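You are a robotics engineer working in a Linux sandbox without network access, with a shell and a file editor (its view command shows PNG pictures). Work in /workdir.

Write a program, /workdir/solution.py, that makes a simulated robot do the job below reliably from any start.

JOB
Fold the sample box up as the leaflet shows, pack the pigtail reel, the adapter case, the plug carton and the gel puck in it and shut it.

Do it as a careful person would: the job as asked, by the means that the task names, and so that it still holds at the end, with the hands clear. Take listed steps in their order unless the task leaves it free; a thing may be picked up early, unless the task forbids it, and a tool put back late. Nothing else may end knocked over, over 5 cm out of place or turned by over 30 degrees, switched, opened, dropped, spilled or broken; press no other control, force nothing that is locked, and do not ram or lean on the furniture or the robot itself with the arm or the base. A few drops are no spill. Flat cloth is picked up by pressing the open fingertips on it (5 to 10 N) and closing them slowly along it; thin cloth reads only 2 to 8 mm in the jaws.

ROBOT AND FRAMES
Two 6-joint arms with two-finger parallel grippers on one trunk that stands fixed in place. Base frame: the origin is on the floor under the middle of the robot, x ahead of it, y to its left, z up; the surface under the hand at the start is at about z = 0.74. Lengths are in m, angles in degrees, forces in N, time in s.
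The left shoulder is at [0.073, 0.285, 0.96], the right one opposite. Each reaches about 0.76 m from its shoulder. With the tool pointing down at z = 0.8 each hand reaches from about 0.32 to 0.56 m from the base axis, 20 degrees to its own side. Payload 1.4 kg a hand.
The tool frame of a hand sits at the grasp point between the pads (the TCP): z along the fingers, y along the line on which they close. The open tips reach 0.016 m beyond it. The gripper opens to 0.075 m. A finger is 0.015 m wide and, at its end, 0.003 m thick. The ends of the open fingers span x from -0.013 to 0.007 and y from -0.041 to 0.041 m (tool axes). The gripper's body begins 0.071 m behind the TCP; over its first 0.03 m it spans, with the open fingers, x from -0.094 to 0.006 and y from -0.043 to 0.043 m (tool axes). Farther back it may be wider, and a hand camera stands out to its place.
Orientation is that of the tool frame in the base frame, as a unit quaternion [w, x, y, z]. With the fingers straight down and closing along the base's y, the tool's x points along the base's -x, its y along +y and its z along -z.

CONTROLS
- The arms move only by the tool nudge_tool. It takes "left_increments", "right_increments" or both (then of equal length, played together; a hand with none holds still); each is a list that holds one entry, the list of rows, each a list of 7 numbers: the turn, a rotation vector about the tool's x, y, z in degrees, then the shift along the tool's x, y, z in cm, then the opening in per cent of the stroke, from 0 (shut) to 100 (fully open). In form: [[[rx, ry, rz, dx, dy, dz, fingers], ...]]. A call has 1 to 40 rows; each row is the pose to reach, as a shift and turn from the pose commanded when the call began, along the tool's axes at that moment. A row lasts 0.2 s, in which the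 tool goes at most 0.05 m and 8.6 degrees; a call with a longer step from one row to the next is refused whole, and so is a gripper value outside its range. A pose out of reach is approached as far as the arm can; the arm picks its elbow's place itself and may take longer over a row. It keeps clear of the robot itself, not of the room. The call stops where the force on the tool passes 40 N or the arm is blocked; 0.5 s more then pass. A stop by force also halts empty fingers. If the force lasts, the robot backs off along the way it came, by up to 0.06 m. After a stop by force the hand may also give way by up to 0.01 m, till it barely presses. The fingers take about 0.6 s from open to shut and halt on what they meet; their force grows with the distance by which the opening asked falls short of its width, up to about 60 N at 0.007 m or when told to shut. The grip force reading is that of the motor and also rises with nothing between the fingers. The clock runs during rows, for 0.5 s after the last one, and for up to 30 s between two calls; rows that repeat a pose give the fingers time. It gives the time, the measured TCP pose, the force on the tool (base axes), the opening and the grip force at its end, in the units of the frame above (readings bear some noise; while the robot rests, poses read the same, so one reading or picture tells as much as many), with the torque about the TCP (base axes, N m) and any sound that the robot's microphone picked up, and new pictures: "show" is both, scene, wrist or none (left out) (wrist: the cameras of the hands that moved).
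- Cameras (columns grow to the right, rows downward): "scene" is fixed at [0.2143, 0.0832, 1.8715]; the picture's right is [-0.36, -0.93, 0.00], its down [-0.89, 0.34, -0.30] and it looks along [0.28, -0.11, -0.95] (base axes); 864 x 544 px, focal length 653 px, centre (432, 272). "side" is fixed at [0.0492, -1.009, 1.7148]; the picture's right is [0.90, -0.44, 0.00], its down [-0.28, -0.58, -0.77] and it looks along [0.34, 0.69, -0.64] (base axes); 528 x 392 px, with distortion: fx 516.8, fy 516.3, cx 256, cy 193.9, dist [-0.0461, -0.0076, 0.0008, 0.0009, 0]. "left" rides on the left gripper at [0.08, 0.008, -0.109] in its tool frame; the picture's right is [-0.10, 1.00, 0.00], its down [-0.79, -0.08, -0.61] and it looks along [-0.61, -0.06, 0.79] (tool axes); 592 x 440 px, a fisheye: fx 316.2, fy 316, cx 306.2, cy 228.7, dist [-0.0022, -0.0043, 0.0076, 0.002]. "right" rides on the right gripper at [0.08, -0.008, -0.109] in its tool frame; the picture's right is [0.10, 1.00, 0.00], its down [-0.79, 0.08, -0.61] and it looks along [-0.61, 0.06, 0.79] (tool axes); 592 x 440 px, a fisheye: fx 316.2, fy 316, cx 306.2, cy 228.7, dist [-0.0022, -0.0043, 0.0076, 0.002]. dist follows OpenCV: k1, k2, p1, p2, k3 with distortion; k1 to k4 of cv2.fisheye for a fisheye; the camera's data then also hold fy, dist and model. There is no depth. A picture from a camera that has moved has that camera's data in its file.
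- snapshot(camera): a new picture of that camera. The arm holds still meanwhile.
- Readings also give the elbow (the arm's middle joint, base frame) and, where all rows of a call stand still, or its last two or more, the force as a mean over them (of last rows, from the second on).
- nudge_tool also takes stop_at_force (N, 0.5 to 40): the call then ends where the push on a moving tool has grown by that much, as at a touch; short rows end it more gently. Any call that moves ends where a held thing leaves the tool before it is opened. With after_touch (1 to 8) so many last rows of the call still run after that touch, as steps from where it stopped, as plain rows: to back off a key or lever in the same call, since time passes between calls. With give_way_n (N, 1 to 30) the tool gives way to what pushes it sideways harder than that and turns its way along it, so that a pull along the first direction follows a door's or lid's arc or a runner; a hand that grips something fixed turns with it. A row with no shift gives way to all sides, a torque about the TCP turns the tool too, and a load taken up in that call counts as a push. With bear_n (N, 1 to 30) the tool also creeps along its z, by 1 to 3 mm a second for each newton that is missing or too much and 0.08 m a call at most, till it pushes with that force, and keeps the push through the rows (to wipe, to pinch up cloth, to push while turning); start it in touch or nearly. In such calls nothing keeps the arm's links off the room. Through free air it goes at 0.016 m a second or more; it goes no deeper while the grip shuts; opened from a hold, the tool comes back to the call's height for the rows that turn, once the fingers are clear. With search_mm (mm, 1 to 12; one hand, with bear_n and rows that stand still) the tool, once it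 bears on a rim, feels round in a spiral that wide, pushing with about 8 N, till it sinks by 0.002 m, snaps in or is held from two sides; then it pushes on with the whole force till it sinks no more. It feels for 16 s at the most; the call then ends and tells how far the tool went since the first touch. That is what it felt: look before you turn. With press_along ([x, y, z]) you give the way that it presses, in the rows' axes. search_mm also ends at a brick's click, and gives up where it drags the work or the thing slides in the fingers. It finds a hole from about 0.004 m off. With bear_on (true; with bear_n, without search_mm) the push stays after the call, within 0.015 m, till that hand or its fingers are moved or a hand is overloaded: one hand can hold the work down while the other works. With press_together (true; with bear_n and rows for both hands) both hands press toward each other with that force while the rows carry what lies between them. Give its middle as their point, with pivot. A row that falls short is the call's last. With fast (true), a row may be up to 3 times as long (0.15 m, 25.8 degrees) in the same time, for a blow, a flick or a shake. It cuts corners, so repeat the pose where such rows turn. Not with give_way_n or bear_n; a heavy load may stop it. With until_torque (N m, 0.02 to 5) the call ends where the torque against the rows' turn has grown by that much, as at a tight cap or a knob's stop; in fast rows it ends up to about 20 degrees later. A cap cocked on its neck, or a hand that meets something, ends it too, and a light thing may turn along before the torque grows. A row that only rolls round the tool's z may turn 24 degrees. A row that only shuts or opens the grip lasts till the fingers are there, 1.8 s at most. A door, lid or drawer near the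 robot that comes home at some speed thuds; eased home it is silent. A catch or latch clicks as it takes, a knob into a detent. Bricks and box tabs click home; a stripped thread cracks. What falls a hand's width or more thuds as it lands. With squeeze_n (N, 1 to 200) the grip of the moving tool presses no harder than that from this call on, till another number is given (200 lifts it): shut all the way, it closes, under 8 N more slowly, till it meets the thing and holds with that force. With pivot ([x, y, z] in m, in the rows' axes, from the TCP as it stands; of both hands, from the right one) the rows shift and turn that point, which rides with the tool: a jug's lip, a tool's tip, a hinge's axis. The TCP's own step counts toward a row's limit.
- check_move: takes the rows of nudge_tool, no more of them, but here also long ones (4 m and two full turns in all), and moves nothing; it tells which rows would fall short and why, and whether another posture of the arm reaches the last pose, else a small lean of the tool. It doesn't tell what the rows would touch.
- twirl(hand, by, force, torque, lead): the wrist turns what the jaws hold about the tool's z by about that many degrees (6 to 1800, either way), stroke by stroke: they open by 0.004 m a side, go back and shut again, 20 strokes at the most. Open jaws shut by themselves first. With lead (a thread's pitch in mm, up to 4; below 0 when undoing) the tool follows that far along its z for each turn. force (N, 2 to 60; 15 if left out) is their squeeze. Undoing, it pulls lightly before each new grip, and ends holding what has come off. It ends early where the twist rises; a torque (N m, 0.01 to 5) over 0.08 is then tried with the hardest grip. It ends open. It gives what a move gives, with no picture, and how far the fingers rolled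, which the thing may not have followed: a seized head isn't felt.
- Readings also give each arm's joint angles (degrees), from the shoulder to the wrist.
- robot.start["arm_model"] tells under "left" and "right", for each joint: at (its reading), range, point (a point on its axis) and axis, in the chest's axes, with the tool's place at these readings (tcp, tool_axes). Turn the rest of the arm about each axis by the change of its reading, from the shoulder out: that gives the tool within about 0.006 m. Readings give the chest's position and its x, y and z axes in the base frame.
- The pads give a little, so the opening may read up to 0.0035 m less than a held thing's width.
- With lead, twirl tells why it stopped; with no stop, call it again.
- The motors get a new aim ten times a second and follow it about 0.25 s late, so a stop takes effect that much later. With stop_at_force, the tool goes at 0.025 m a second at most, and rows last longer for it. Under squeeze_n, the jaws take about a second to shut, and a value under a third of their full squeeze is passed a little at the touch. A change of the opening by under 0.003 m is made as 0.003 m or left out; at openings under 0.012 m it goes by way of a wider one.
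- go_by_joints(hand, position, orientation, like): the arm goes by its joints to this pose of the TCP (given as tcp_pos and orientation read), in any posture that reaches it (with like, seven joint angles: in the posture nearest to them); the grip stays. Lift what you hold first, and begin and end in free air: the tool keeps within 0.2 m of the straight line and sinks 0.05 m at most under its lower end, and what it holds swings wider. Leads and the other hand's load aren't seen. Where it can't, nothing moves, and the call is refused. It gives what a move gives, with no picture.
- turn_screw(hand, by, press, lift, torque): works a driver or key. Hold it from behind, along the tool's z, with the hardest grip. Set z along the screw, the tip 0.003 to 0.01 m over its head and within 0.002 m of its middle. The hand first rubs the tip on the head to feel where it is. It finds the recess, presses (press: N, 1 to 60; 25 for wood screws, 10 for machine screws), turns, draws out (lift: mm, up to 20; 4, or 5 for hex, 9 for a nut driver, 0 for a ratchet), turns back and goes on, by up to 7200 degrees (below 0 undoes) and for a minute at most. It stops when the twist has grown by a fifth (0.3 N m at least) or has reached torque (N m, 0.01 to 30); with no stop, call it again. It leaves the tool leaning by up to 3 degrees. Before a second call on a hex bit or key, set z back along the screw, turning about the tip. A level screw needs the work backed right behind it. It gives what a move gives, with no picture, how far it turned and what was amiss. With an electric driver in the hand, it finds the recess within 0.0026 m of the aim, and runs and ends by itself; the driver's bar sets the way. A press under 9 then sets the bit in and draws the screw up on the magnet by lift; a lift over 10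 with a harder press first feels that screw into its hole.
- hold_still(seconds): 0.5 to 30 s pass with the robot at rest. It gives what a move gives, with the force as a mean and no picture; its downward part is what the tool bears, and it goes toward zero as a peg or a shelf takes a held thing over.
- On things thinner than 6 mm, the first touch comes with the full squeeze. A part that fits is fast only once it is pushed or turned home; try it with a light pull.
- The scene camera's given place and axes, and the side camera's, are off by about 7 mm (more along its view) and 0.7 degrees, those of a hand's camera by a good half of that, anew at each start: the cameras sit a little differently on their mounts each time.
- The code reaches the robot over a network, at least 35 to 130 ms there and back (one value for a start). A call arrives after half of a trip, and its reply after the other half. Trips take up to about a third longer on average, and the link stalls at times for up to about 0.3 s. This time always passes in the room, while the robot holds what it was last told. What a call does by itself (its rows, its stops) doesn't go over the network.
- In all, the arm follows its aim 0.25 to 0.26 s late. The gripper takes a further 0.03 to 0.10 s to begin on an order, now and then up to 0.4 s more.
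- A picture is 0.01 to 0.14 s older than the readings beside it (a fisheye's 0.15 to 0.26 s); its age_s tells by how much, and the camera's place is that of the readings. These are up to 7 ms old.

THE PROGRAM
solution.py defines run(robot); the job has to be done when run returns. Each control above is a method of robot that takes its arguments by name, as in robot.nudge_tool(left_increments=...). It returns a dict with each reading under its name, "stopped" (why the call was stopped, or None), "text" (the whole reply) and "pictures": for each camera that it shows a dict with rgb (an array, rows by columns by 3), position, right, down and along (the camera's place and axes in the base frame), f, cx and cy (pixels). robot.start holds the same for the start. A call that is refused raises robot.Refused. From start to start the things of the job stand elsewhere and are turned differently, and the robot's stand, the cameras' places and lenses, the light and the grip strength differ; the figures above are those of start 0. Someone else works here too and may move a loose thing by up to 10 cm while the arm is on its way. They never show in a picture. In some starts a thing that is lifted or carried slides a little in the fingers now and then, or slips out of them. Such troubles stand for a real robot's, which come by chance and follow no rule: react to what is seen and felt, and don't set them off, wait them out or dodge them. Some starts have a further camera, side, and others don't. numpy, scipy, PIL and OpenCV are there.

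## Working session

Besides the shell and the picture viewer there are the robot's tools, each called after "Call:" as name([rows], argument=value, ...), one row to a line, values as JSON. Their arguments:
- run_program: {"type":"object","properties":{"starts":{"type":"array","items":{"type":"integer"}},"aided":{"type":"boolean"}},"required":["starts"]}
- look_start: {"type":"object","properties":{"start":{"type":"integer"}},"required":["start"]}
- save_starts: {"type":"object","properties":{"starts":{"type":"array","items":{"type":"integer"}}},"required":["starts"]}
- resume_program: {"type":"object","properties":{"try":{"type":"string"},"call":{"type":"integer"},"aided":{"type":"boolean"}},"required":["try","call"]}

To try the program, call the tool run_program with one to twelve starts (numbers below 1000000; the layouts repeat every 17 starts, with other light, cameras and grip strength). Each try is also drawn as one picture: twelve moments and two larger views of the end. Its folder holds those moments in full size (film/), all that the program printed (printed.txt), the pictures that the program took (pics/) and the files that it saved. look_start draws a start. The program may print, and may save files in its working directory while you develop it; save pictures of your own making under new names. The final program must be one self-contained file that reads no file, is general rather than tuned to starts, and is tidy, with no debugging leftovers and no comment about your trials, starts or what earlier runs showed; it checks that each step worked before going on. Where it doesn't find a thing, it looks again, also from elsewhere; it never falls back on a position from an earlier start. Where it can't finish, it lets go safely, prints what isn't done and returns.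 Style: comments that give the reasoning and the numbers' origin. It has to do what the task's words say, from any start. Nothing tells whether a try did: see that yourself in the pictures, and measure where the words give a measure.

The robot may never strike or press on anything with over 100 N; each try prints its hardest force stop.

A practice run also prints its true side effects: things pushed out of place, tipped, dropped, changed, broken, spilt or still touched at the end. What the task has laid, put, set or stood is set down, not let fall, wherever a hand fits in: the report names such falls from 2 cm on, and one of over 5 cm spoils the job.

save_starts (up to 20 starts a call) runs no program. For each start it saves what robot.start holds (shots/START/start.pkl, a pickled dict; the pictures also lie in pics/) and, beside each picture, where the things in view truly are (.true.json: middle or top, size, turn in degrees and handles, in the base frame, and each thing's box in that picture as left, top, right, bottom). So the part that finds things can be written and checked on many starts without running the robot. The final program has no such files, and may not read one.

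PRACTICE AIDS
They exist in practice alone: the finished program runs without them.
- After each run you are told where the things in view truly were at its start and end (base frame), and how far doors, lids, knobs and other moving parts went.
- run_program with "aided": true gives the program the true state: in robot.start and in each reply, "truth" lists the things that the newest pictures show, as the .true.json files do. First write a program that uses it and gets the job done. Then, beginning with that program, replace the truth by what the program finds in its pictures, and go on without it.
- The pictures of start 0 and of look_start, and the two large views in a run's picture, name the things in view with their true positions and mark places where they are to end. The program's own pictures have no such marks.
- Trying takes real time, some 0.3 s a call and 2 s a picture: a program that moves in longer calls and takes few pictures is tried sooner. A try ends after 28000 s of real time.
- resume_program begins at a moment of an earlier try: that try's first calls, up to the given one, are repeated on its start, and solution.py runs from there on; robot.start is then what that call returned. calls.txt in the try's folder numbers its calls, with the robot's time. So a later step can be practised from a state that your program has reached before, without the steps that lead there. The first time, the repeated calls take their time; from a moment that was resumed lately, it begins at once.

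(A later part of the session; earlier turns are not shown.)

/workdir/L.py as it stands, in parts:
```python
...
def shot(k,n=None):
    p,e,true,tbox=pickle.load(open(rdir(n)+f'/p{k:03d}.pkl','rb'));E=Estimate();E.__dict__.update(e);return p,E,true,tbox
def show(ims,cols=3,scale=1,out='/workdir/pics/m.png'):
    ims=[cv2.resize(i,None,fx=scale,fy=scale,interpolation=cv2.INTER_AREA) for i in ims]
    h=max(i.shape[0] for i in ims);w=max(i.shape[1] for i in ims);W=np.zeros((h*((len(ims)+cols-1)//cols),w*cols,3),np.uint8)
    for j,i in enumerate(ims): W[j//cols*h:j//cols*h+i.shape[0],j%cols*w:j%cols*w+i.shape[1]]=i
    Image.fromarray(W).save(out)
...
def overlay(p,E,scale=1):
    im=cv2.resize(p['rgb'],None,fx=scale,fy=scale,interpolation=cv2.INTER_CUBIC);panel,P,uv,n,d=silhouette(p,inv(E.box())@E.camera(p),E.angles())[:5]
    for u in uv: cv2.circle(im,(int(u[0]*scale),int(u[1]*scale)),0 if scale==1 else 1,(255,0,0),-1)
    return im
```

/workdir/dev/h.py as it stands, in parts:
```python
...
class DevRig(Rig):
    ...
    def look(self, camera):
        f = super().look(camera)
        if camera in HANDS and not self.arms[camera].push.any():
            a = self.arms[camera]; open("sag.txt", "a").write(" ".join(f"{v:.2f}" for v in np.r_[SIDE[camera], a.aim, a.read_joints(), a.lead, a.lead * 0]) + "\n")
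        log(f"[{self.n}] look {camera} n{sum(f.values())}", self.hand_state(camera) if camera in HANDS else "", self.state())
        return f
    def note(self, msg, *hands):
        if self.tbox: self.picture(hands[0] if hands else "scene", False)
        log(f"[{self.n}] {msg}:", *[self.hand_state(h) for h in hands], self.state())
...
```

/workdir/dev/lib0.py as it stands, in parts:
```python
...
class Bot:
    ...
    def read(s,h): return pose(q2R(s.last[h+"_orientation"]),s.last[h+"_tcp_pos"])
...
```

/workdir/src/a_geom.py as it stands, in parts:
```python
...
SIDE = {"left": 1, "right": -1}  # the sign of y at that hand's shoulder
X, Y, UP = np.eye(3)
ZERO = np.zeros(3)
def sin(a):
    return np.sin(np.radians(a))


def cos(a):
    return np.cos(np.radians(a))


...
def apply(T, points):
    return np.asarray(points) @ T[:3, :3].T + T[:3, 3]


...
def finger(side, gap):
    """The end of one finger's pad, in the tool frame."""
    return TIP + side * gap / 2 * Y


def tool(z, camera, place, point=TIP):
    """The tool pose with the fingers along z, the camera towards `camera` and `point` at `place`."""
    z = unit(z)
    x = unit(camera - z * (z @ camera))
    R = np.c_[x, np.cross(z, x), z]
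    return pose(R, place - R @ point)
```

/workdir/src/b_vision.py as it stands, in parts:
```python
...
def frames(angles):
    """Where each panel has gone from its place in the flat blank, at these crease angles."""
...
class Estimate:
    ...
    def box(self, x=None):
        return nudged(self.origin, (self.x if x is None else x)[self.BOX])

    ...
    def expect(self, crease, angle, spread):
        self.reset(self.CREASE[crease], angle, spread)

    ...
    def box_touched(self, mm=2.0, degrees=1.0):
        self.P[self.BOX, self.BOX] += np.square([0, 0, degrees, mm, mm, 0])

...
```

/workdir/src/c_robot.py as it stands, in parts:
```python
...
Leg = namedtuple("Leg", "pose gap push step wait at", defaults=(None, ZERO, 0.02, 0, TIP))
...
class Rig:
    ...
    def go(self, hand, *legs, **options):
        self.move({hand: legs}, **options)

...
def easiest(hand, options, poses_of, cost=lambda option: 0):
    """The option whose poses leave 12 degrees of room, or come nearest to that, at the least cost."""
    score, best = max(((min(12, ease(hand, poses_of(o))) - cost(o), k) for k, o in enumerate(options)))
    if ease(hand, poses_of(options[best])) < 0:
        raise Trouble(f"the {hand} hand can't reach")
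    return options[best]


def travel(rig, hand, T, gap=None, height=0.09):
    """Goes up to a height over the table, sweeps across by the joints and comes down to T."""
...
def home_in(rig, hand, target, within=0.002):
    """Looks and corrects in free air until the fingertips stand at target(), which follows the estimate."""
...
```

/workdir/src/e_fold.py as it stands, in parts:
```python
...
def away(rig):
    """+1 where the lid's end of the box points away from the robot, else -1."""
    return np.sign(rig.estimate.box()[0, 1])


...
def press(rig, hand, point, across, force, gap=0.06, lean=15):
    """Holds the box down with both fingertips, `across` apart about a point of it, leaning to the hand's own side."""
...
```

```bash
cd /workdir; cat src/e_fold.py dev/h.py dev/f1.py L.py; ls dev; ls start0/pics pics
```

```text
# ---------------------------------------------------------------- folding

def plan_pinch(hand, places, point, into, leans=range(-40, 41, 5)):
    """The grip on a panel, in the flat blank's frame, that the hand can keep through these places of it.

    The fingertips lie at `point`; the fingers run along `into`, leaning in the card's plane as little as may be."""
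    def grip(option):
        z = turn(option[0] * UP) @ into
        return tool(z, option[1] * np.cross(UP, z), np.array([*point, CARD / 2]))

    options = [(lean, flip) for lean in leans for flip in (-1, 1)]
    return grip(easiest(hand, options, lambda o: [P @ grip(o) for P in places], lambda o: abs(o[0]) / 8))


def away(rig):
    """+1 where the lid's end of the box points away from the robot, else -1."""
    return np.sign(rig.estimate.box()[0, 1])


def raise_ear(rig, hand, s, angle):
    """Gives the far ear a set, so that a finger can get under the flat blank.

    One finger presses the side down just inside the ear's crease. The other stands on the table and is
    squeezed against the ear's end, which it lifts by friction as the hand leans over."""
    end = away(rig)
    ear, out = ("ear", s, end), end * Y
    span = abs(PANELS[ear][3][:, 1]).max() - 0.0732 + 0.007

    def leg(option, tilt, gap, height=0.0, force=ZERO, jaws=None, **more):
        lean, flip = option
        z = (out * sin(tilt) - UP * cos(tilt)) * cos(lean) - s * X * sin(lean)
        x = flip * np.cross(out * cos(tilt) + UP * sin(tilt), z)
        point = finger(-np.sign(np.cross(z, x) @ out), gap)
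        place = 0.118 * s * X + 0.0662 * out + (0.0037 + height + max(0, 0.003 * sin(tilt))) * UP
        B = rig.estimate.box()
        return Leg(B @ tool(z, x, place, point), gap if jaws is None else jaws, B[:3, :3] @ force, at=point, **more)

    # Leaning back by 2.5 degrees puts one finger on the card and the other on the table.
    gap = span + 0.007
    way = easiest(hand, [(lean, flip) for lean in range(0, 25, 3) for flip in (-1, 1)],
                  lambda o: [leg(o, a, gap).pose for a in (-2.5, angle)], lambda o: o[0] / 3)
    travel(rig, hand, leg(way, -2.5, gap, 0.012).pose, gap)
    home_in(rig, hand, lambda: leg(way, -2.5, gap, 0.012).pose)
    rig.go(hand, leg(way, -2.5, gap, step=0.004), leg(way, -2.5, gap, force=-16 * UP))
    rig.go(hand, leg(way, -2.5, span, force=-16 * UP, jaws=0, wait=5), squeeze_n=14)
    rig.note("squeezed", hand)
    for tilts in ((-1, 0.5, 2, 4), (6, 9, 12), (16, 20, 25), (30, 35, 40, 45)):
        rig.go(hand, *[leg(way, a, span, force=-16 * UP, jaws=0) for a in tilts])
        rig.note(f"tilt {tilts[-1]}", hand)
    rig.go(hand, leg(way, angle, span, force=-6 * UP, jaws=gap, wait=2), leg(way, angle, span, 0.04, jaws=gap))
    rig.estimate.box_touched()
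    rig.estimate.expect(ear, angle - 24, 8)


def press(rig, hand, point, across, force, gap=0.06, lean=15):
    """Holds the box down with both fingertips, `across` apart about a point of it, leaning to the hand's own side."""
    def target(flip, height=0.0):
        B = rig.estimate.box()
        line = B[:3, :3] @ across
        side = np.cross(UP, line) * np.sign(np.cross(UP, line) @ (shoulder(hand) - apply(B, point)))
        return tool(-UP * cos(lean) - side * sin(lean), flip * side, apply(B, [*point[:2], CARD + 0.001 + height]))

    flip = easiest(hand, (-1, 1), lambda flip: [target(flip)])
    travel(rig, hand, target(flip, 0.012), gap)
    home_in(rig, hand, lambda: target(flip, 0.012), 0.004)
    rig.go(hand, Leg(target(flip), step=0.005), Leg(target(flip), push=-force * UP))


def lift_off(rig, hand, height=0.07):
    T = rig.arms[hand].aimed_pose()
    rig.go(hand, Leg(T), Leg(shift(height * UP) @ T))


# ---- development harness
import os, pickle, traceback
np.set_printoptions(precision=3, suppress=True, linewidth=220)
_LOG = open("log.txt", "a")
def log(*a): _LOG.write(" ".join(str(x) for x in a) + "\n"); _LOG.flush()
NAMES = {"left front ear": ("ear", -1, -1), "left back ear": ("ear", -1, 1), "right front ear": ("ear", 1, -1), "right back ear": ("ear", 1, 1), "left side": ("side", -1), "right side": ("side", 1), "front wall": "front", "wall top": "top", "inner wall": "inner", "back wall": "back", "lid": "lid", "lid flap": "flap", "left lid wing": ("wing", -1), "right lid wing": ("wing", 1)}
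def short(n): return n if isinstance(n, str) else n[0][0].upper() + "".join("+" if s > 0 else "-" for s in n[1:])
class DevRig(Rig):
    n = 0; true = None; tbox = None; shots = None
    def call(self, control, **a):
        r = super().call(control, **a); self.n += 1
        if self.true is None: self.true = {}
        for t in r.get("truth", []):
            if "now" in t: self.true[NAMES[t["name"][11:]]] = t["now"]
            elif t["name"] == "sample box": self.tbox = t
            elif "centre" in t: self.true[t["name"]] = t
        extra = [l for l in r["text"].split("\n") if l and not l.startswith(("left_", "right_", "time", "chest", "left joints", "right joints", "taken"))]
        if extra or r.get("stopped"): log(f"[{self.n}] !!", r.get("stopped"), [e[:200] for e in extra])
        return r
    def state(self):
        A = self.estimate.angles(); B = self.estimate.box(); t = self.tbox; s = ""
        if t: s = f"box {t['centre'][0]:.3f} {t['centre'][1]:.3f} {(t['centre'][2]-.741)*1000:.0f} y{t['yaw']:.0f} t{t['tilt']} e{np.round((apply(B,[0,0,.001])-t['centre'])*1000).astype(int)}{wrap(yaw_of(B)-t['yaw']):.0f} "
        else: s = f"box {B[:3,3]} {yaw_of(B):.0f} "
        return s + " ".join(f"{short(n)}={self.true.get(n, np.nan):.0f}/{A[n]:.0f}" for n in A if abs(self.true.get(n, 0)) > 1.5 or abs(A[n]) > 1.5)
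    def hand_state(self, h):
        a = self.arms[h]; B = inv(self.estimate.box()); T = B @ a.pose()
        return f"{h[0]} tip{np.round(apply(T,TIP)*1000).astype(int)} miss{np.round((apply(T,TIP)-apply(B@a.aimed_pose(),TIP))*1000).astype(int)}{np.round(turn_of(T@inv(B@a.aimed_pose()))).astype(int)} g{a.gap_read*1000:.1f}/{self.reply[h+'_finger_force']:.0f} F{np.round(B[:3,:3]@self.reply[h+'_contact_force']).astype(int)}"
    def picture(self, camera, settle=True):
        p = super().picture(camera, settle)
        pickle.dump((p, self.estimate.__dict__, self.true, self.tbox), open(f"p{self.n:03d}.pkl", "wb"))
        return p
    def look(self, camera):
        f = super().look(camera)
        if camera in HANDS and not self.arms[camera].push.any():
            a = self.arms[camera]; open("sag.txt", "a").write(" ".join(f"{v:.2f}" for v in np.r_[SIDE[camera], a.aim, a.read_joints(), a.lead, a.lead * 0]) + "\n")
        log(f"[{self.n}] look {camera} n{sum(f.values())}", self.hand_state(camera) if camera in HANDS else "", self.state())
        return f
    def note(self, msg, *hands):
        if self.tbox: self.picture(hands[0] if hands else "scene", False)
        log(f"[{self.n}] {msg}:", *[self.hand_state(h) for h in hands], self.state())
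    def mark(self, name):
        self.call("hold_still", seconds=.5)
        st = {k: v for k, v in self.__dict__.items() if k not in ("robot", "arms", "estimate", "items")}; st["_items"] = [{k: v for k, v in i.__dict__.items() if k != "colour"} for i in self.items]
        pickle.dump((st, self.estimate.__dict__, {h: {k: v for k, v in a.__dict__.items() if k != "estimate"} for h, a in self.arms.items()}), open(f"ck_{name}.pkl", "wb"))
        log(f"=== mark {name} call {self.n} t={self.reply['time']:.0f}")
def stages(robot, fs):
    if robot.start["time"] > 1:
        d, name = open("/workdir/resume.txt").read().split()
        st, e, arms = pickle.load(open(f"/workdir/runs/{d}/ck_{name}.pkl", "rb"))
        rig = DevRig.__new__(DevRig); rig.__dict__.update(st); rig.robot = robot; rig.estimate = Estimate(); rig.estimate.__dict__.update(e); rig.arms = {}; rig.items = make_items()
        for i, d in zip(rig.items, st["_items"]): i.__dict__.update(d)
        for h in HANDS:
            a = rig.arms[h] = Arm.__new__(Arm); a.lag = LAG; a.__dict__.update(arms[h]); a.estimate = rig.estimate
        fs = fs[[n for n, _ in fs].index(name) + 1:]
    else: rig = DevRig(robot)
    try:
        for n, f in fs: f(rig); rig.mark(n)
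    except Exception:
        log(traceback.format_exc()[-900:])
def s_look(rig):
    for h in HANDS: park(rig, h)
    E = rig.estimate; p = rig.picture("scene"); E.put_box(find_blank(p, E.camera(p)), 10, 3); E.update(p)
    rig.look("left"); rig.look("right")
def s_items(rig):
    spot(rig, rig.picture("scene"), rig.items)
    missing = [i for i in rig.items if i.pose is None]
    if missing: log("search", [i.name for i in missing]); search(rig, missing)
    for item in sorted(rig.items, key=lambda i: -abs(i.pose[1, 3])):
        if abs(item.pose[1, 3]) < .43:
            set_aside(rig, item); log(item.name, item.pose[:2, 3])
def s_slide(rig):
    for h in HANDS: park(rig, h)
    rig.look("scene")
    slide_blank(rig, on_table(.39, -.06, 90 * np.sign(yaw_of(rig.estimate.box()))))
    for h in HANDS: rig.look(h)
    for h in HANDS: park(rig, h)
    rig.look("scene")
def s_buckle(rig):
    raise_ear(rig, "right", 1, 45); rig.look("right"); rig.note("ear")
    assert rig.true["ear", 1, 1] > 8
def s_pinch(rig):
    s = 1; hand = "right"; n = ("side", s); end = away(rig); T0 = 35
    G = rig.G = plan_pinch(hand, [rig.place_of(n, {n: a}) for a in (T0, 80, 120)], (s * .1135, .03 * end), -s * X)
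    def under(back, along, up): return shift(rig.estimate.box()[:3, :3] @ (back * s * X + along * end * Y + up * UP)) @ rig.place_of(n, {n: T0}) @ G
    gap = .026
    travel(rig, hand, under(.04, .075, .012), gap)
    press(rig, "left", np.array([-s * .115, 0, 0]), Y, 15)
    home_in(rig, hand, lambda: under(.035, .075, .008))
    rig.go(hand, Leg(under(.03, .075, 0), push=-2 * UP, step=.004), Leg(under(.005, .075, 0), push=-1 * UP, step=.005)); rig.look(hand); rig.note("in", hand)
    rig.go(hand, Leg(under(0, 0, 0.002), step=.01)); rig.note("along", hand)
    rig.go(hand, Leg(under(0, 0, 0), 0., -2 * UP, wait=5), squeeze_n=200); rig.note("pinched", hand)
    lift_off(rig, "left"); park(rig, "left"); assert rig.true[n] > 15
    rig.estimate.box_touched(4, 2); rig.estimate.expect(n, T0, 6); rig.look(hand)
def s_fold(rig):
    s = 1; hand = "right"; n = ("side", s); G = rig.G; a0 = 35
    def at(a, **k): return Leg(rig.place_of(n, {n: a}) @ G, **k)
    for top in (65, 90, 105, 120):
        rig.go(hand, at(a0, gap=0., wait=3), *[at(a, push=-4 * UP) for a in np.arange(a0 + 5, top + 1, 5)]); rig.note(f"at {top}", hand)
        a0 = top - 25
        rig.go(hand, *[at(a, push=-2 * UP) for a in np.arange(top - 5, a0 - 1, -5)], at(a0), at(a0, gap=.03, wait=3))
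        rig.estimate.box_touched(4, 2); rig.estimate.expect(n, a0, 8); rig.look(hand); rig.note("open", hand)
def run(robot): stages(robot, [("look", s_look), ("items", s_items), ("slide", s_slide), ("buckle", s_buckle), ("pinch", s_pinch), ("fold", s_fold)])
import glob,sys,pickle,json,time
for f in sorted(glob.glob('/workdir/src/[a-e]_*.py')): exec(open(f).read())
from PIL import Image
np.set_printoptions(precision=3, suppress=True, linewidth=200)
def rdir(n=None): return sorted(glob.glob('/workdir/runs/*'))[-1] if n is None else glob.glob(f'/workdir/runs/{n:03d}_*')[0]
def load(n=None): return pickle.load(open(rdir(n)+'/log.pkl','rb'))
def shot(k,n=None):
    p,e,true,tbox=pickle.load(open(rdir(n)+f'/p{k:03d}.pkl','rb'));E=Estimate();E.__dict__.update(e);return p,E,true,tbox
def show(ims,cols=3,scale=1,out='/workdir/pics/m.png'):
    ims=[cv2.resize(i,None,fx=scale,fy=scale,interpolation=cv2.INTER_AREA) for i in ims]
    h=max(i.shape[0] for i in ims);w=max(i.shape[1] for i in ims);W=np.zeros((h*((len(ims)+cols-1)//cols),w*cols,3),np.uint8)
    for j,i in enumerate(ims): W[j//cols*h:j//cols*h+i.shape[0],j%cols*w:j%cols*w+i.shape[1]]=i
    Image.fromarray(W).save(out)
def truth(s):
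    T={}
    for f in glob.glob(f'/workdir/shots/{s}/pics/*.true.json'):
        for t in json.load(open(f))['things']: T[t['name']]=t
    return T
def start(s): return pickle.load(open(f'/workdir/shots/{s}/start.pkl','rb'))
def overlay(p,E,scale=1):
    im=cv2.resize(p['rgb'],None,fx=scale,fy=scale,interpolation=cv2.INTER_CUBIC);panel,P,uv,n,d=silhouette(p,inv(E.box())@E.camera(p),E.angles())[:5]
    for u in uv: cv2.circle(im,(int(u[0]*scale),int(u[1]*scale)),0 if scale==1 else 1,(255,0,0),-1)
    return im
aid0.py
box0.py
cam0.py
e1.py
e10.py
e11.py
e2.py
e3.py
e4.py
e5.py
e6.py
e7.py
e8.py
e9.py
f1.py
fin0.py
h.py
kin0.py
lib0.py
pics:
leaf.png
m.png
m0.png
m1.png
m2.png

start0/pics:
000_left.json
000_left.png
000_right.json
000_right.png
000_scene.json
000_scene.png
000_side.json
000_side.png
```

View /workdir/start0/pics/000_scene.png

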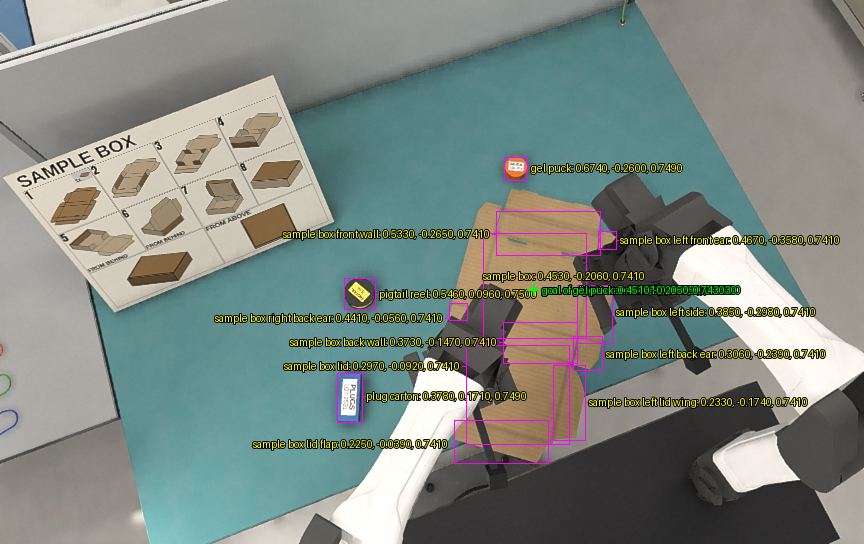

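```bash
cd /workdir; cat runs/015_start8/log.txt | cut -c1-260 | head -30; ls runs/015_start8; cat dev/e9.py | head -60; echo ------; cat dev/e11.py
```

```text
[4] above left 154/290 0.09 tip=[-144.8 -130.1   12. ] z=[ 0.11  0.06 -0.99] F=[0.6 0.2 0.5] box [0.405, -0.031, 0.741] -89.0 t0
[7] touch2 left 148/265 0.08 tip=[-146.4 -134.     0.9] z=[ 0.11  0.05 -0.99] F=[-1.7  1.1  7.8] box [0.405, -0.031, 0.741] -89.0 t0
[10] touch5 left 148/263 0.07 tip=[-146.3 -133.9    0.9] z=[ 0.11  0.05 -0.99] F=[-0.4 -0.8 13. ] box [0.404, -0.031, 0.741] -89.0 t0
[13] slide left 151/252 0.08 tip=[-146.1 -133.8    0.9] z=[ 0.06  0.01 -1.  ] F=[-4.2 -2.1  9.2] box [0.404, -0.031, 0.741] -89.0 t0
[16] in4 left 151/253 0.07 tip=[-145.9 -133.7    0.9] z=[ 0.06  0.01 -1.  ] F=[-5.8 -2.3  6.9] box [0.404, -0.031, 0.741] -89.0 t0
[19] in7 left 138/271 0.06 tip=[-129.2 -120.7    1.1] z=[ 0.13  0.06 -0.99] F=[-6.  -2.  -0.1] box [0.405, -0.031, 0.741] -89.0 t0
[22] up 8 left 143/274 0.08 tip=[-129.  -120.6    6.5] z=[ 0.13  0.06 -0.99] F=[-6.7 -3.4 -1.1] box [0.405, -0.031, 0.741] -89.0 t0 lfe=4.7 ls=1.5
[25] up 16 left 155/283 0.10 tip=[-128.3 -119.6   14.7] z=[ 0.13  0.06 -0.99] F=[-6.  -3.9 -0.3] box [0.405, -0.031, 0.741] -89.0 t0 lfe=11.8 ls=3.9
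[28] up 24 left 160/288 0.09 tip=[-127.8 -118.7   19.4] z=[ 0.13  0.06 -0.99] F=[-5.9 -4.  -0.5] box [0.405, -0.031, 0.741] -89.0 t0 lfe=16.2 ls=5.0
[31] up 32 left 176/301 0.09 tip=[-126.9 -117.    24.9] z=[ 0.13  0.06 -0.99] F=[-5.7 -4.3 -0.1] box [0.405, -0.031, 0.741] -89.0 t0 lfe=22.0 ls=6.0
[34] up 40 left 184/307 0.11 tip=[-126.3 -115.1   29.3] z=[ 0.13  0.06 -0.99] F=[-5.5 -3.8  0. ] box [0.405, -0.031, 0.741] -89.0 t0 lfe=26.9 ls=6.2
[37] up 48 left 179/303 0.11 tip=[-125.1 -110.8   36.7] z=[ 0.14  0.05 -0.99] F=[-5.2 -3.4  0.8] box [0.405, -0.031, 0.741] -89.0 t0 lfe=36.0 ls=6.9
[40] up 56 left 189/318 0.11 tip=[-124.6 -106.8   41.3] z=[ 0.14  0.05 -0.99] F=[-5.2 -4.1  2.6] box [0.405, -0.031, 0.741] -89.0 t0 lfe=43.0 ls=7.0
[43] released left 154/291 0.09 tip=[-153.  -125.3   28.9] z=[ 0.14  0.05 -0.99] F=[0.7 1.3 0.3] box [0.405, -0.031, 0.741] -89.0 t0 lfe=18.2 ls=1.0
[46]   wait left 156/290 0.09 tip=[-153.6 -125.3   28.9] z=[ 0.14  0.05 -0.99] F=[ 0.4  0.7 -0.5] box [0.405, -0.031, 0.741] -89.0 t0 lfe=18.2 ls=1.0
calls.txt
film
film.png
log.pkl
log.txt
pics
printed.txt
solution.py
def run(robot):
    b=Bot2(robot)
    L=pose(Ry(-12)@DOWN,[.45,.06,.99]); print(ik("left",L))
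    b.go(left=Way(L,100))
    c=(L@[.08,.008,-.109,1])[:3]
    p=c+[0.03,-.01,-.15]
    for x in ([-1,0,0],[-1,0,-1],[0,0,-1]):
        for g in (100,0):
            T=tool([0.1,1,0],x,p);print(ik("right",T))
            b.go(right=Way(T,g,wait=4));b.took(robot.hold_still(seconds=.6))
            b.took(robot.snapshot(camera="left"));b.took(robot.snapshot(camera="right"))
    for g in (80,60,40,20,0):
        b.go(left=Way(L,g,wait=4));b.took(robot.snapshot(camera="left"))
    b.save()
------
def buckle(b,h,s):
    B=true_box(b);Rb=B[:3,:3];b.B=getattr(b,"B",{});b.B[h]=B
    u=np.array([-s,0,0.]);H=np.array([.0915*s,-.03,.0015]);a=.006;lean=10
    def P(tilt,gap,dz=0,f=(0,0,0),grip=None,**k):
        y=-u*cosd(tilt)+UP*sind(tilt);z=(-u*sind(tilt)-UP*cosd(tilt))*cosd(lean)+np.array([0,sind(lean),0])
        x=np.cross(y,z);x*=-np.sign(x[1])
        p=H+a*u+(.0022+dz+max(0,.003*sind(tilt)))*UP
        return Way(b.B[h]@ftip(z,x,p,s,gap),gap/.075*100 if grip is None else grip,Rb@np.array(f,float),at=(.001,s*gap/2,.016),**k)
    go=lambda w,**k:b.go(**{h:w},**k)
    G=.060
    go(P(-2.5,G,.07,v=.035));go(P(-2.5,G,.03));tips(b,h,"above")
    go(P(-2.5,G,.006));tips(b,h,"near")
    go([P(-2.5,G,0,v=.004),P(-2.5,G,0,-24*UP)]);tips(b,h,"press")
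    go([P(-2.5,.051,0,-24*UP+2*u,grip=0,wait=4)],squeeze_n=16);tips(b,h,"squeeze")
    for th in (12,24,36,48):
        d=np.array([a+.045*cosd(th),.045*sind(th)-.002])
        tilt=np.degrees(np.arctan2(d[1],d[0]));g=np.hypot(*d)
        go(P(tilt,g,0,-24*UP+5*u,grip=0,w=3));tips(b,h,f"th {th}")
    go(P(tilt,.062,0,-12*UP,wait=3));tips(b,h,"open")
    go(P(tilt,.062,0.04));park(b,h)
def fold(b,h,s):
    B=true_box(b);Rb=B[:3,:3];b.B[h]=B;n="rs" if s>0 else "ls"
    u=np.array([-s,0,0.]);H=np.array([.0915*s,-.02,.0015]);lean=8
    def P(th,r,gap,grip=None,f=(0,0,0),off=(0,0,0),**k):
        e=-u*cosd(th)+UP*sind(th);z=-e*cosd(lean)+np.array([0,sind(lean),0]);x=np.cross(np.cross(e,[0,1,0]),z);x*=-np.sign(x[1])
        return Way(b.B[h]@tip_at(z,x,H+r*e+off),gap/.075*100 if grip is None else grip,Rb@np.array(f,float),**k)
    go=lambda w,**k:b.go(**{h:w},**k)
    t0=45;G=.030
    lowtip=lambda d:(H-.052*u+.002*UP+d)+(u*sind(t0)+UP*cosd(t0))*(G/2+.002)-H
    go(P(t0,0,G,off=lowtip(.06*UP),v=.035));tips(b,h,"above")
    go(P(t0,0,G,off=lowtip(.01*UP-.004*u)));tips(b,h,"near")
    go([P(t0,0,G,off=lowtip(0*UP),v=.005),P(t0,0,G,off=lowtip(.022*u+.001*UP),v=.005)]);tips(b,h,"under")
    go(P(t0,.02,0,wait=5),squeeze_n=40);tips(b,h,"shut")
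    for th in (60,75,90,105,115):
        go(P(th,.02,0,f=-4*UP,w=4));tips(b,h,f"th {th}")
    go(P(92,.02,0,f=-2*UP,w=4));tips(b,h,"back")
    go(P(92,.02,.03,wait=3));tips(b,h,"open")
    go(P(92,.07,.03));tips(b,h,"out");park(b,h)
def run(robot):
    stages(robot,[("park",lambda b:park(b,"left")),("bl",lambda b:buckle(b,"right",-1)),("fl",lambda b:fold(b,"left",-1))])
```

View /workdir/pics/leaf.png

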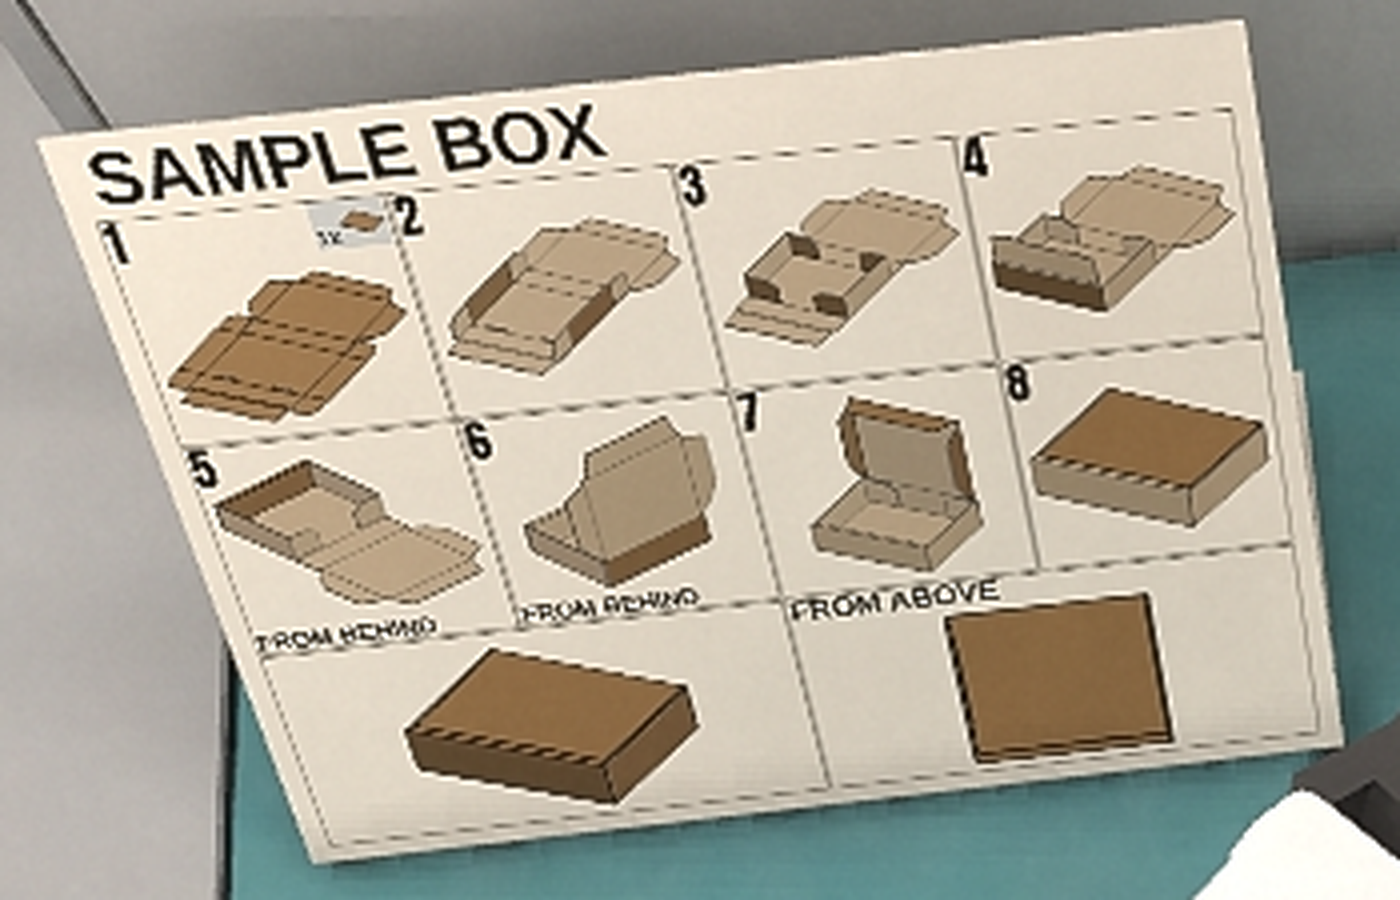

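```bash
cd /workdir; tail -32 runs/015_start8/solution.py; grep -n "def ftip" -A6 runs/015_start8/solution.py
```

```text
def look(b,h,settle=.5,msg="look",pt=TIP):
    if settle: b.took(b.r.hold_still(seconds=settle))
    pic=b.took(b.r.snapshot(camera=h))["pictures"][h]
    cam=b.read(h)@mount(b,h)
    B=true_box(b);C,A,n,tot,med=track(pic,inv(B)@cam,angles(b))
    pic.pop("tone",0);b.log[-1]["C"]=C;b.log[-1]["ang"]=dict(A)
    Bh=cam@inv(C);T=inv(Bh)@b.read(h)
    print(f"[{b.n}] {msg} {h} {n}/{tot} {med:.2f} tip={np.round(xf(T,pt)*1000,1)} z={np.round(T[:3,2],2)} F={np.round(Bh[:3,:3].T@b.last[h+'_contact_force'],1)}",tr(b))
    return Bh
def run(robot):
    b=Bot2(robot); B=true_box(b); Rb=B[:3,:3]
    Lz,Lx=[-.5,0,-1],[0,-1,0]
    n=np.array([.89,.45,0]);t=np.array([.45,-.89,0]);c=np.array([-.1296,-.1218,0]);up=np.array([0,0,1.])
    gap=.045;Bh=B;pt=[.001,gap/2,.016]
    def P(p,f=(0,0,0),tilt=8,**k):
        z=n*np.sin(np.radians(tilt))-up*np.cos(np.radians(tilt))
        return Way(Bh@ftip(z,t,p,1,gap),gap/.075*100,Rb@np.array(f,float),**k)
    L=lambda m:look(b,"left",msg=m,pt=pt)
    b.go(right=Way(B@tip_at(Lz,Lx,[.02,-.04,.04]),0),left=P(c-.012*n+.04*up))
    b.go(right=[Way(B@tip_at(Lz,Lx,[.02,-.04,.003]),v=.01),Way(B@tip_at(Lz,Lx,[.02,-.04,.003]),push=(0,0,-16))],left=P(c-.012*n+.015*up))
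    Bh=L("above")
    b.go(left=[P(c-.012*n,-2*up,v=.005)]);Bh=L("touch2")
    b.go(left=[P(c-.012*n,-5*up,v=.005)]);Bh=L("touch5")
    b.go(left=[P(c,1*n-3*up,v=.003)]);Bh=L("slide")
    b.go(left=[P(c,4*n-3*up,v=.003)]);Bh=L("in4")
    b.go(left=[P(c,7*n-2*up,v=.003)]);Bh=L("in7")
    for a in (8,16,24,32,40,48,56):
        F=frames({"lfe":a})["lfe"]
        b.go(left=P(xf(F,c),F[:3,:3]@(7*n+1.5*up),v=.004));L(f"up {a}")
    b.go(left=P(xf(F,c)-.03*n-.01*up));L("released")
    b.took(robot.hold_still(seconds=10));L(f"  wait")
    b.save()
313:def ftip(z,x,p,side,gap):
314-    T=tool(z,x,p);T[:3,3]-=T[:3,:3]@[.001,side*gap/2,0.016];return T
315-def angles(b): 
316-    A=getattr(b,"ang",{})
317-    for t in b.last.get("truth",[]):
318-        if "now" in t: A[SH[t["name"][11:]]]=t["now"]
319-    b.ang=A;return A
```

```bash
cd /workdir; python3 - <<'EOF'
s=open('src/e_fold.py').read()
a=s.index('def raise_ear'); b=s.index('def press(')
new='''def side_of(rig, hand):
    """The sign of the box's x at the side that is nearer to this hand."""
    return int(np.sign(rig.estimate.box()[1, 0]) * SIDE[hand])


def raise_ear(rig, hand, angle):
    """Gives the far ear a set, so that a finger can get under the flat blank.

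    A finger stands on the table, pushes its pad against the ear's bevelled corner and lifts it by friction."""
    s, end = side_of(rig, hand), away(rig)
    ear, gap = ("ear", s, end), 0.045
    corner = np.array([s * 0.1296, 0.1156 if end > 0 else -0.1218, 0.0007])
    inward = np.array([-0.89 * s, -0.45 * end, 0])

    def leg(option, offset=ZERO, force=ZERO, at_angle=0, **more):
        lean, flip = option
        across = np.cross(UP, inward)
        z = (inward * sin(8) - UP * cos(8)) * cos(lean) + across * sin(lean)
        x = flip * np.cross(inward * cos(8) + UP * sin(8), z)
        point = finger(-np.sign(np.cross(z, x) @ inward), gap)
        B, F = rig.estimate.box(), frames({ear: at_angle})[ear]
        return Leg(B @ tool(z, x, apply(F, corner) + offset, point), gap, (B @ F)[:3, :3] @ force, at=point, **more)

    way = easiest(hand, [(lean, flip) for lean in range(-24, 25, 3) for flip in (-1, 1)],
                  lambda o: [leg(o, at_angle=a).pose for a in (0, angle)], lambda o: abs(o[0]) / 3)
    travel(rig, hand, leg(way, 0.012 * (UP - inward)).pose, gap)
    home_in(rig, hand, lambda: leg(way, 0.012 * (UP - inward)).pose)
    rig.go(hand, leg(way, -0.01 * inward, -2 * UP, step=0.004), leg(way, ZERO, 4 * inward - 2 * UP, step=0.004),
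           leg(way, ZERO, 8 * inward - 2 * UP, wait=2))
    rig.note("at the ear", hand)
    for part in ((8, 16), (24, 32), np.arange(40, angle + 1, 8)):
        rig.go(hand, *[leg(way, ZERO, 7 * inward + 1.5 * UP, a, step=0.004) for a in part])
        rig.note(f"up {part[-1]}", hand)
    rig.go(hand, leg(way, -0.03 * inward, ZERO, angle))
    rig.estimate.box_touched()
    rig.estimate.expect(ear, angle - 36, 8)


'''
s=s[:a]+new+s[b:]
s=s.replace("return np.sign(rig.estimate.box()[0, 1])","return int(np.sign(rig.estimate.box()[0, 1]))")
open('src/e_fold.py','w').write(s)
s=open('dev/f1.py').read()
s=s.replace('''    raise_ear(rig, "right", 1, 45); rig.look("right"); rig.note("ear")''','''    press(rig, "left", np.array([-.04 * side_of(rig, "right"), .03 * away(rig), 0]), Y, 18)
    raise_ear(rig, "right", 64); rig.look("right"); rig.note("ear")''')
s=s.replace('''    press(rig, "left", np.array([-s * .115, 0, 0]), Y, 15)\n''','')
open('dev/f1.py','w').write(s)
EOF
./mk f1; cat resume.txt
```

```text
021_start8 slide
```

Call:
resume_program(try="021_start8", call=66, aided=true)

```text
start 8: the program ran to its end; ended at 188 s after 71 calls; force stops 0; side effects: wb box right back ear is still touched; picture: runs/023_start8/film.png
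truly, at the start (base frame, m): sample box middle [0.405, -0.031, 0.741], turned -89.0 degrees; pigtail reel middle [0.48, 0.312, 0.75], turned 4.0 degrees; sample box inside top [0.406, -0.031, 0.743], turned -89.0 degrees; adapter case middle [0.579, -0.227, 0.75], turned -121.0 degrees; plug carton middle [0.269, 0.209, 0.749], turned -17.0 degrees; gel puck middle [0.45, -0.275, 0.749], turned 174.0 degrees; sample box left front ear middle [0.302, 0.082, 0.741], turned to -0.0 degrees (shut 90.0, open 0.0); sample box left side middle [0.403, 0.083, 0.741], turned to 0.0 degrees (shut 90.0, open 0.0); sample box front wall middle [0.305, -0.032, 0.741], turned to -0.0 degrees (shut 90.0, open 0.0); sample box wall top middle [0.279, -0.032, 0.741], turned to -0.0 degrees (shut 90.0, open 0.0); sample box inner wall middle [0.254, -0.032, 0.741], turned to 0.0 degrees (shut 90.0, open 0.0); sample box left back ear middle [0.502, 0.084, 0.741], turned to 0.0 degrees (shut 90.0, open 0.0); sample box back wall middle [0.504, -0.03, 0.741], turned to -0.0 degrees (shut 90.0, open 0.0); sample box right front ear middle [0.304, -0.146, 0.741], turned to -0.0 degrees (shut 90.0, open 0.0); sample box left lid wing middle [0.6, 0.076, 0.741], turned to 0.0 degrees (shut 90.0, open 0.0); sample box right side middle [0.406, -0.145, 0.741], turned to 0.0 degrees (shut 90.0, open 0.0)
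truly, at the end (base frame, m): sample box middle [0.345, -0.023, 0.742], turned -106.0 degrees; pigtail reel middle [0.355, 0.446, 0.75], turned 17.0 degrees; sample box inside top [0.347, -0.024, 0.743], turned -106.0 degrees; adapter case middle [0.453, -0.444, 0.75], turned 179.0 degrees; plug carton middle [0.461, 0.48, 0.749], turned 0.0 degrees; gel puck middle [0.366, -0.446, 0.749], turned 83.0 degrees; sample box right back ear middle [0.413, -0.143, 0.764], turned to 15.5 degrees (shut 90.0, open 0.0); sample box right side middle [0.317, -0.122, 0.761], turned to 60.4 degrees (shut 90.0, open 0.0); sample box back wall middle [0.441, -0.05, 0.742], turned to 0.0 degrees (shut 90.0, open 0.0); sample box right lid wing middle [0.506, -0.176, 0.742], turned to 0.0 degrees (shut 90.0, open 0.0); sample box lid middle [0.531, -0.075, 0.742], turned to -0.0 degrees (shut 90.0, open 0.0); sample box right front ear middle [0.219, -0.094, 0.761], turned to -0.0 degrees (shut 90.0, open 0.0); sample box left back ear middle [0.471, 0.06, 0.742], turned to 1.3 degrees (shut 90.0, open 0.0); sample box lid flap middle [0.617, -0.1, 0.742], turned to -0.0 degrees (shut 90.0, open 0.0); sample box front wall middle [0.249, 0.004, 0.742], turned to 0.2 degrees (shut 90.0, open 0.0); sample box left lid wing middle [0.562, 0.024, 0.742], turned to 0.1 degrees (shut 90.0, open 0.0)
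truly, parts that move: sample box left front ear turns from 90 (shut) to 0 (open) degrees: -0 at the start, -0 to -0 on the way, 0 at the end; sample box left side turns from 90 (shut) to 0 (open) degrees: 0 at the start, 0 to 0.2 on the way, 0.2 at the end; sample box front wall turns from 90 (shut) to 0 (open) degrees: -0 at the start, -0 to 0.6 on the way, 0.2 at the end; sample box wall top turns from 90 (shut) to 0 (open) degrees: -0 at the start, -0 to -0 on the way, -0 at the end; sample box inner wall turns from 90 (shut) to 0 (open) degrees: 0 at the start, 0 to 0 on the way, -0 at the end; sample box left back ear turns from 90 (shut) to 0 (open) degrees: 0 at the start, 0 to 1.3 on the way, 1.3 at the end; sample box back wall turns from 90 (shut) to 0 (open) degrees: -0 at the start, -2.3 to 0.5 on the way, 0 at the end; sample box right front ear turns from 90 (shut) to 0 (open) degrees: -0 at the start, -0 to -0 on the way, -0 at the end
```

```bash
cd /workdir; ./lg | cut -c1-250
```

```text
[69] look left n128 l tip[-39  28  13] miss[ 1 -2  0][ 0  0 -1] g59.8/0 F[0 0 1] box 0.394 -0.052 1 y-92 t0 e[-3 -3 -1]-1 
[73] look right n76 r tip[119 113  19] miss[-2  0  1][0 0 0] g45.1/0 F[0 1 1] box 0.394 -0.052 0 y-92 t0 e[-4 -3  0]-1 
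[76] look right n76 r tip[120 111  14] miss[ 0  0 -2][0 0 0] g45.1/0 F[-1  1  1] box 0.394 -0.052 0 y-92 t0 e[-5 -4  0]-1 
[78] at the ear: r tip[106 102   2] miss[-4 -3 -1][0 1 0] g45.6/3 F[5 6 2] box 0.394 -0.052 0 y-92 t0 e[-5 -4  0]-1 
[80] up 16: r tip[106 101   8] miss[-3 -3 -7][0 1 0] g45.6/3 F[ 4  3 -1] box 0.394 -0.052 0 y-92 t0 e[-5 -4  0]-1 E++=5/-0
[82] up 32: r tip[105  98  23] miss[-5 -2 -3][0 1 0] g45.6/3 F[3 6 0] box 0.393 -0.052 0 y-92 t0 e[-4 -4  0]-1 S+=4/-0 E++=23/-0
[84] up 64: r tip[103  87  39] miss[-7  5 -3][1 1 0] g45.6/2 F[3 5 2] box 0.393 -0.052 0 y-92 t0 e[-4 -4  0]-1 S+=6/-0 E++=46/-0
[87] look right n85 r tip[136  99  50] miss[1 2 6][0 0 0] g45.1/0 F[ 2 -2  0] box 0.393 -0.052 0 y-92 t0 e[-4 -4  0]-1 E++=19/20
[88] ear: box 0.393 -0.052 0 y-92 t0 e[-4 -4  0]-1 E++=19/20
=== mark buckle call 89 t=133
[92] look right n145 r tip[152 104  26] miss[ 3  0 -1][0 0 0] g26.0/0 F[0 0 1] box 0.394 -0.052 0 y-92 t0 e[-5 -2  0]-1 E++=19/20
[95] look right n136 r tip[150 105  18] miss[ 3  0 -3][ 0  0 -1] g26.0/0 F[1 2 0] box 0.394 -0.052 0 y-92 t0 e[-5 -2  0]-1 E++=19/20
[98] look right n140 r tip[146 104  20] miss[ 1 -1 -2][0 0 0] g26.0/0 F[ 0  0 -1] box 0.394 -0.052 0 y-92 t0 e[-5 -2  0]-1 E++=19/20
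[102] look right n111 r tip[117 108  13] miss[ 2  3 -2][ 1 -1  0] g26.0/0 F[1 2 0] box 0.394 -0.052 0 y-92 t0 e[-5 -2  0]-1 E++=20/20
[103] in: r tip[117 108  13] miss[ 2  3 -2][ 1 -1  0] g26.0/0 F[1 2 0] box 0.394 -0.052 0 y-92 t0 e[-5 -2  0]-1 E++=20/20
[105] along: r tip[117  54  14] miss[ 9 24 -2][ 6 -2 -1] g26.2/1 F[ 1  5 -2] box 0.384 -0.042 0 y-99 t0 e[  5 -12   0]6 S+=7/-0 E++=34/20
[107] pinched: r tip[116  52  18] miss[ 7 22  4][ 6 -1 -1] g2.1/60 F[2 3 3] box 0.383 -0.040 0 y-100 t0 e[  6 -14   0]7 S+=34/-0 E++=9/20
[111] look right n88 r tip[117  53  19] miss[ 4 16  4][ 4  0 -1] g2.1/60 F[1 2 4] box 0.375 -0.037 1 y-99 t0 e[ 13 -14  -1]5 S+=34/35 E++=7/20
=== mark pinch call 112 t=158
[114] at 65: r tip[93 30 30] miss[-8  4  9][1 3 1] g2.1/60 F[2 1 4] box 0.349 -0.027 0 y-98 t0 e[ 39 -24   0]4 S+=61/35 E++=4/20
[117] look right n75 r tip[109  27  15] miss[-2 -2  1][0 0 0] g30.0/0 F[0 0 1] box 0.349 -0.028 1 y-97 t0 e[ 41 -22  -1]4 S+=28/39 E++=13/20
[118] open: r tip[109  27  15] miss[-2 -2  1][0 0 0] g30.0/0 F[0 0 1] box 0.349 -0.028 1 y-97 t0 e[ 41 -22  -1]4 S+=28/39 E++=13/20
[120] at 90: r tip[79 27 30] miss[-11  -1   7][-1  4  1] g2.1/60 F[1 1 6] box 0.356 -0.022 0 y-102 t0 e[ 34 -28   0]9 S+=85/39 E++=10/20
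[123] look right n64 r tip[92 45 25] miss[-6  2  6][1 1 0] g30.0/0 F[0 1 0] box 0.357 -0.022 1 y-102 t0 e[ 30 -30  -1]5 S+=41/68 E++=12/21
[124] open: r tip[92 45 25] miss[-6  2  6][1 1 0] g30.0/0 F[0 1 0] box 0.357 -0.022 1 y-102 t0 e[ 30 -30  -1]5 S+=41/68 E++=12/21
[126] at 105: r tip[65 31 33] miss[-20   5  10][0 6 0] g2.1/60 F[-1  0  8] box 0.351 -0.014 0 y-105 t0 e[ 36 -38   0]8 S+=98/68 E++=8/21
[129] look right n27 r tip[87 35 30] miss[-5  1  7][1 2 0] g30.0/0 F[0 1 1] box 0.350 -0.017 1 y-106 t0 e[ 35 -37  -1]8 S+=49/81 E++=13/21
[130] open: r tip[87 35 30] miss[-5  1  7][1 2 0] g30.0/0 F[0 1 1] box 0.350 -0.017 1 y-106 t0 e[ 35 -37  -1]8 S+=49/81 E++=13/21
[132] at 120: r tip[59 36 31] miss[-22   6  10][1 6 0] g2.1/60 F[-1  1  9] box 0.351 -0.016 1 y-107 t1 e[ 34 -38  -1]9 back=-2/0 lid=2/-0 S+=114/81 E++=8/21
[135] look right n20 r tip[85 36 34] miss[-4  3  6][1 1 0] g30.0/0 F[-1  1  0] box 0.345 -0.023 1 y-106 t0 e[ 39 -30  -1]10 S+=60/95 E++=16/21
[136] open: r tip[85 36 34] miss[-4  3  6][1 1 0] g30.0/0 F[-1  1  0] box 0.345 -0.023 1 y-106 t0 e[ 39 -30  -1]10 S+=60/95 E++=16/21
=== mark fold call 137 t=188
```

```bash
cd /workdir; cat > t.py <<'EOF'
exec(open('L.py').read())
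ks=[int(k) for k in sys.argv[2:]]; n=int(sys.argv[1])
show([overlay(*shot(k,n)[:2]) for k in ks],3,0.8)
EOF
python3 t.py 23 103 105 107 118 130 136; ls runs/023_start8/film
```

```text
00_107s.png
01_113s.png
02_120s.png
03_127s.png
04_132s.png
05_139s.png
06_139s.png
07_148s.png
08_156s.png
09_168s.png
10_178s.png
11_188s.png
```

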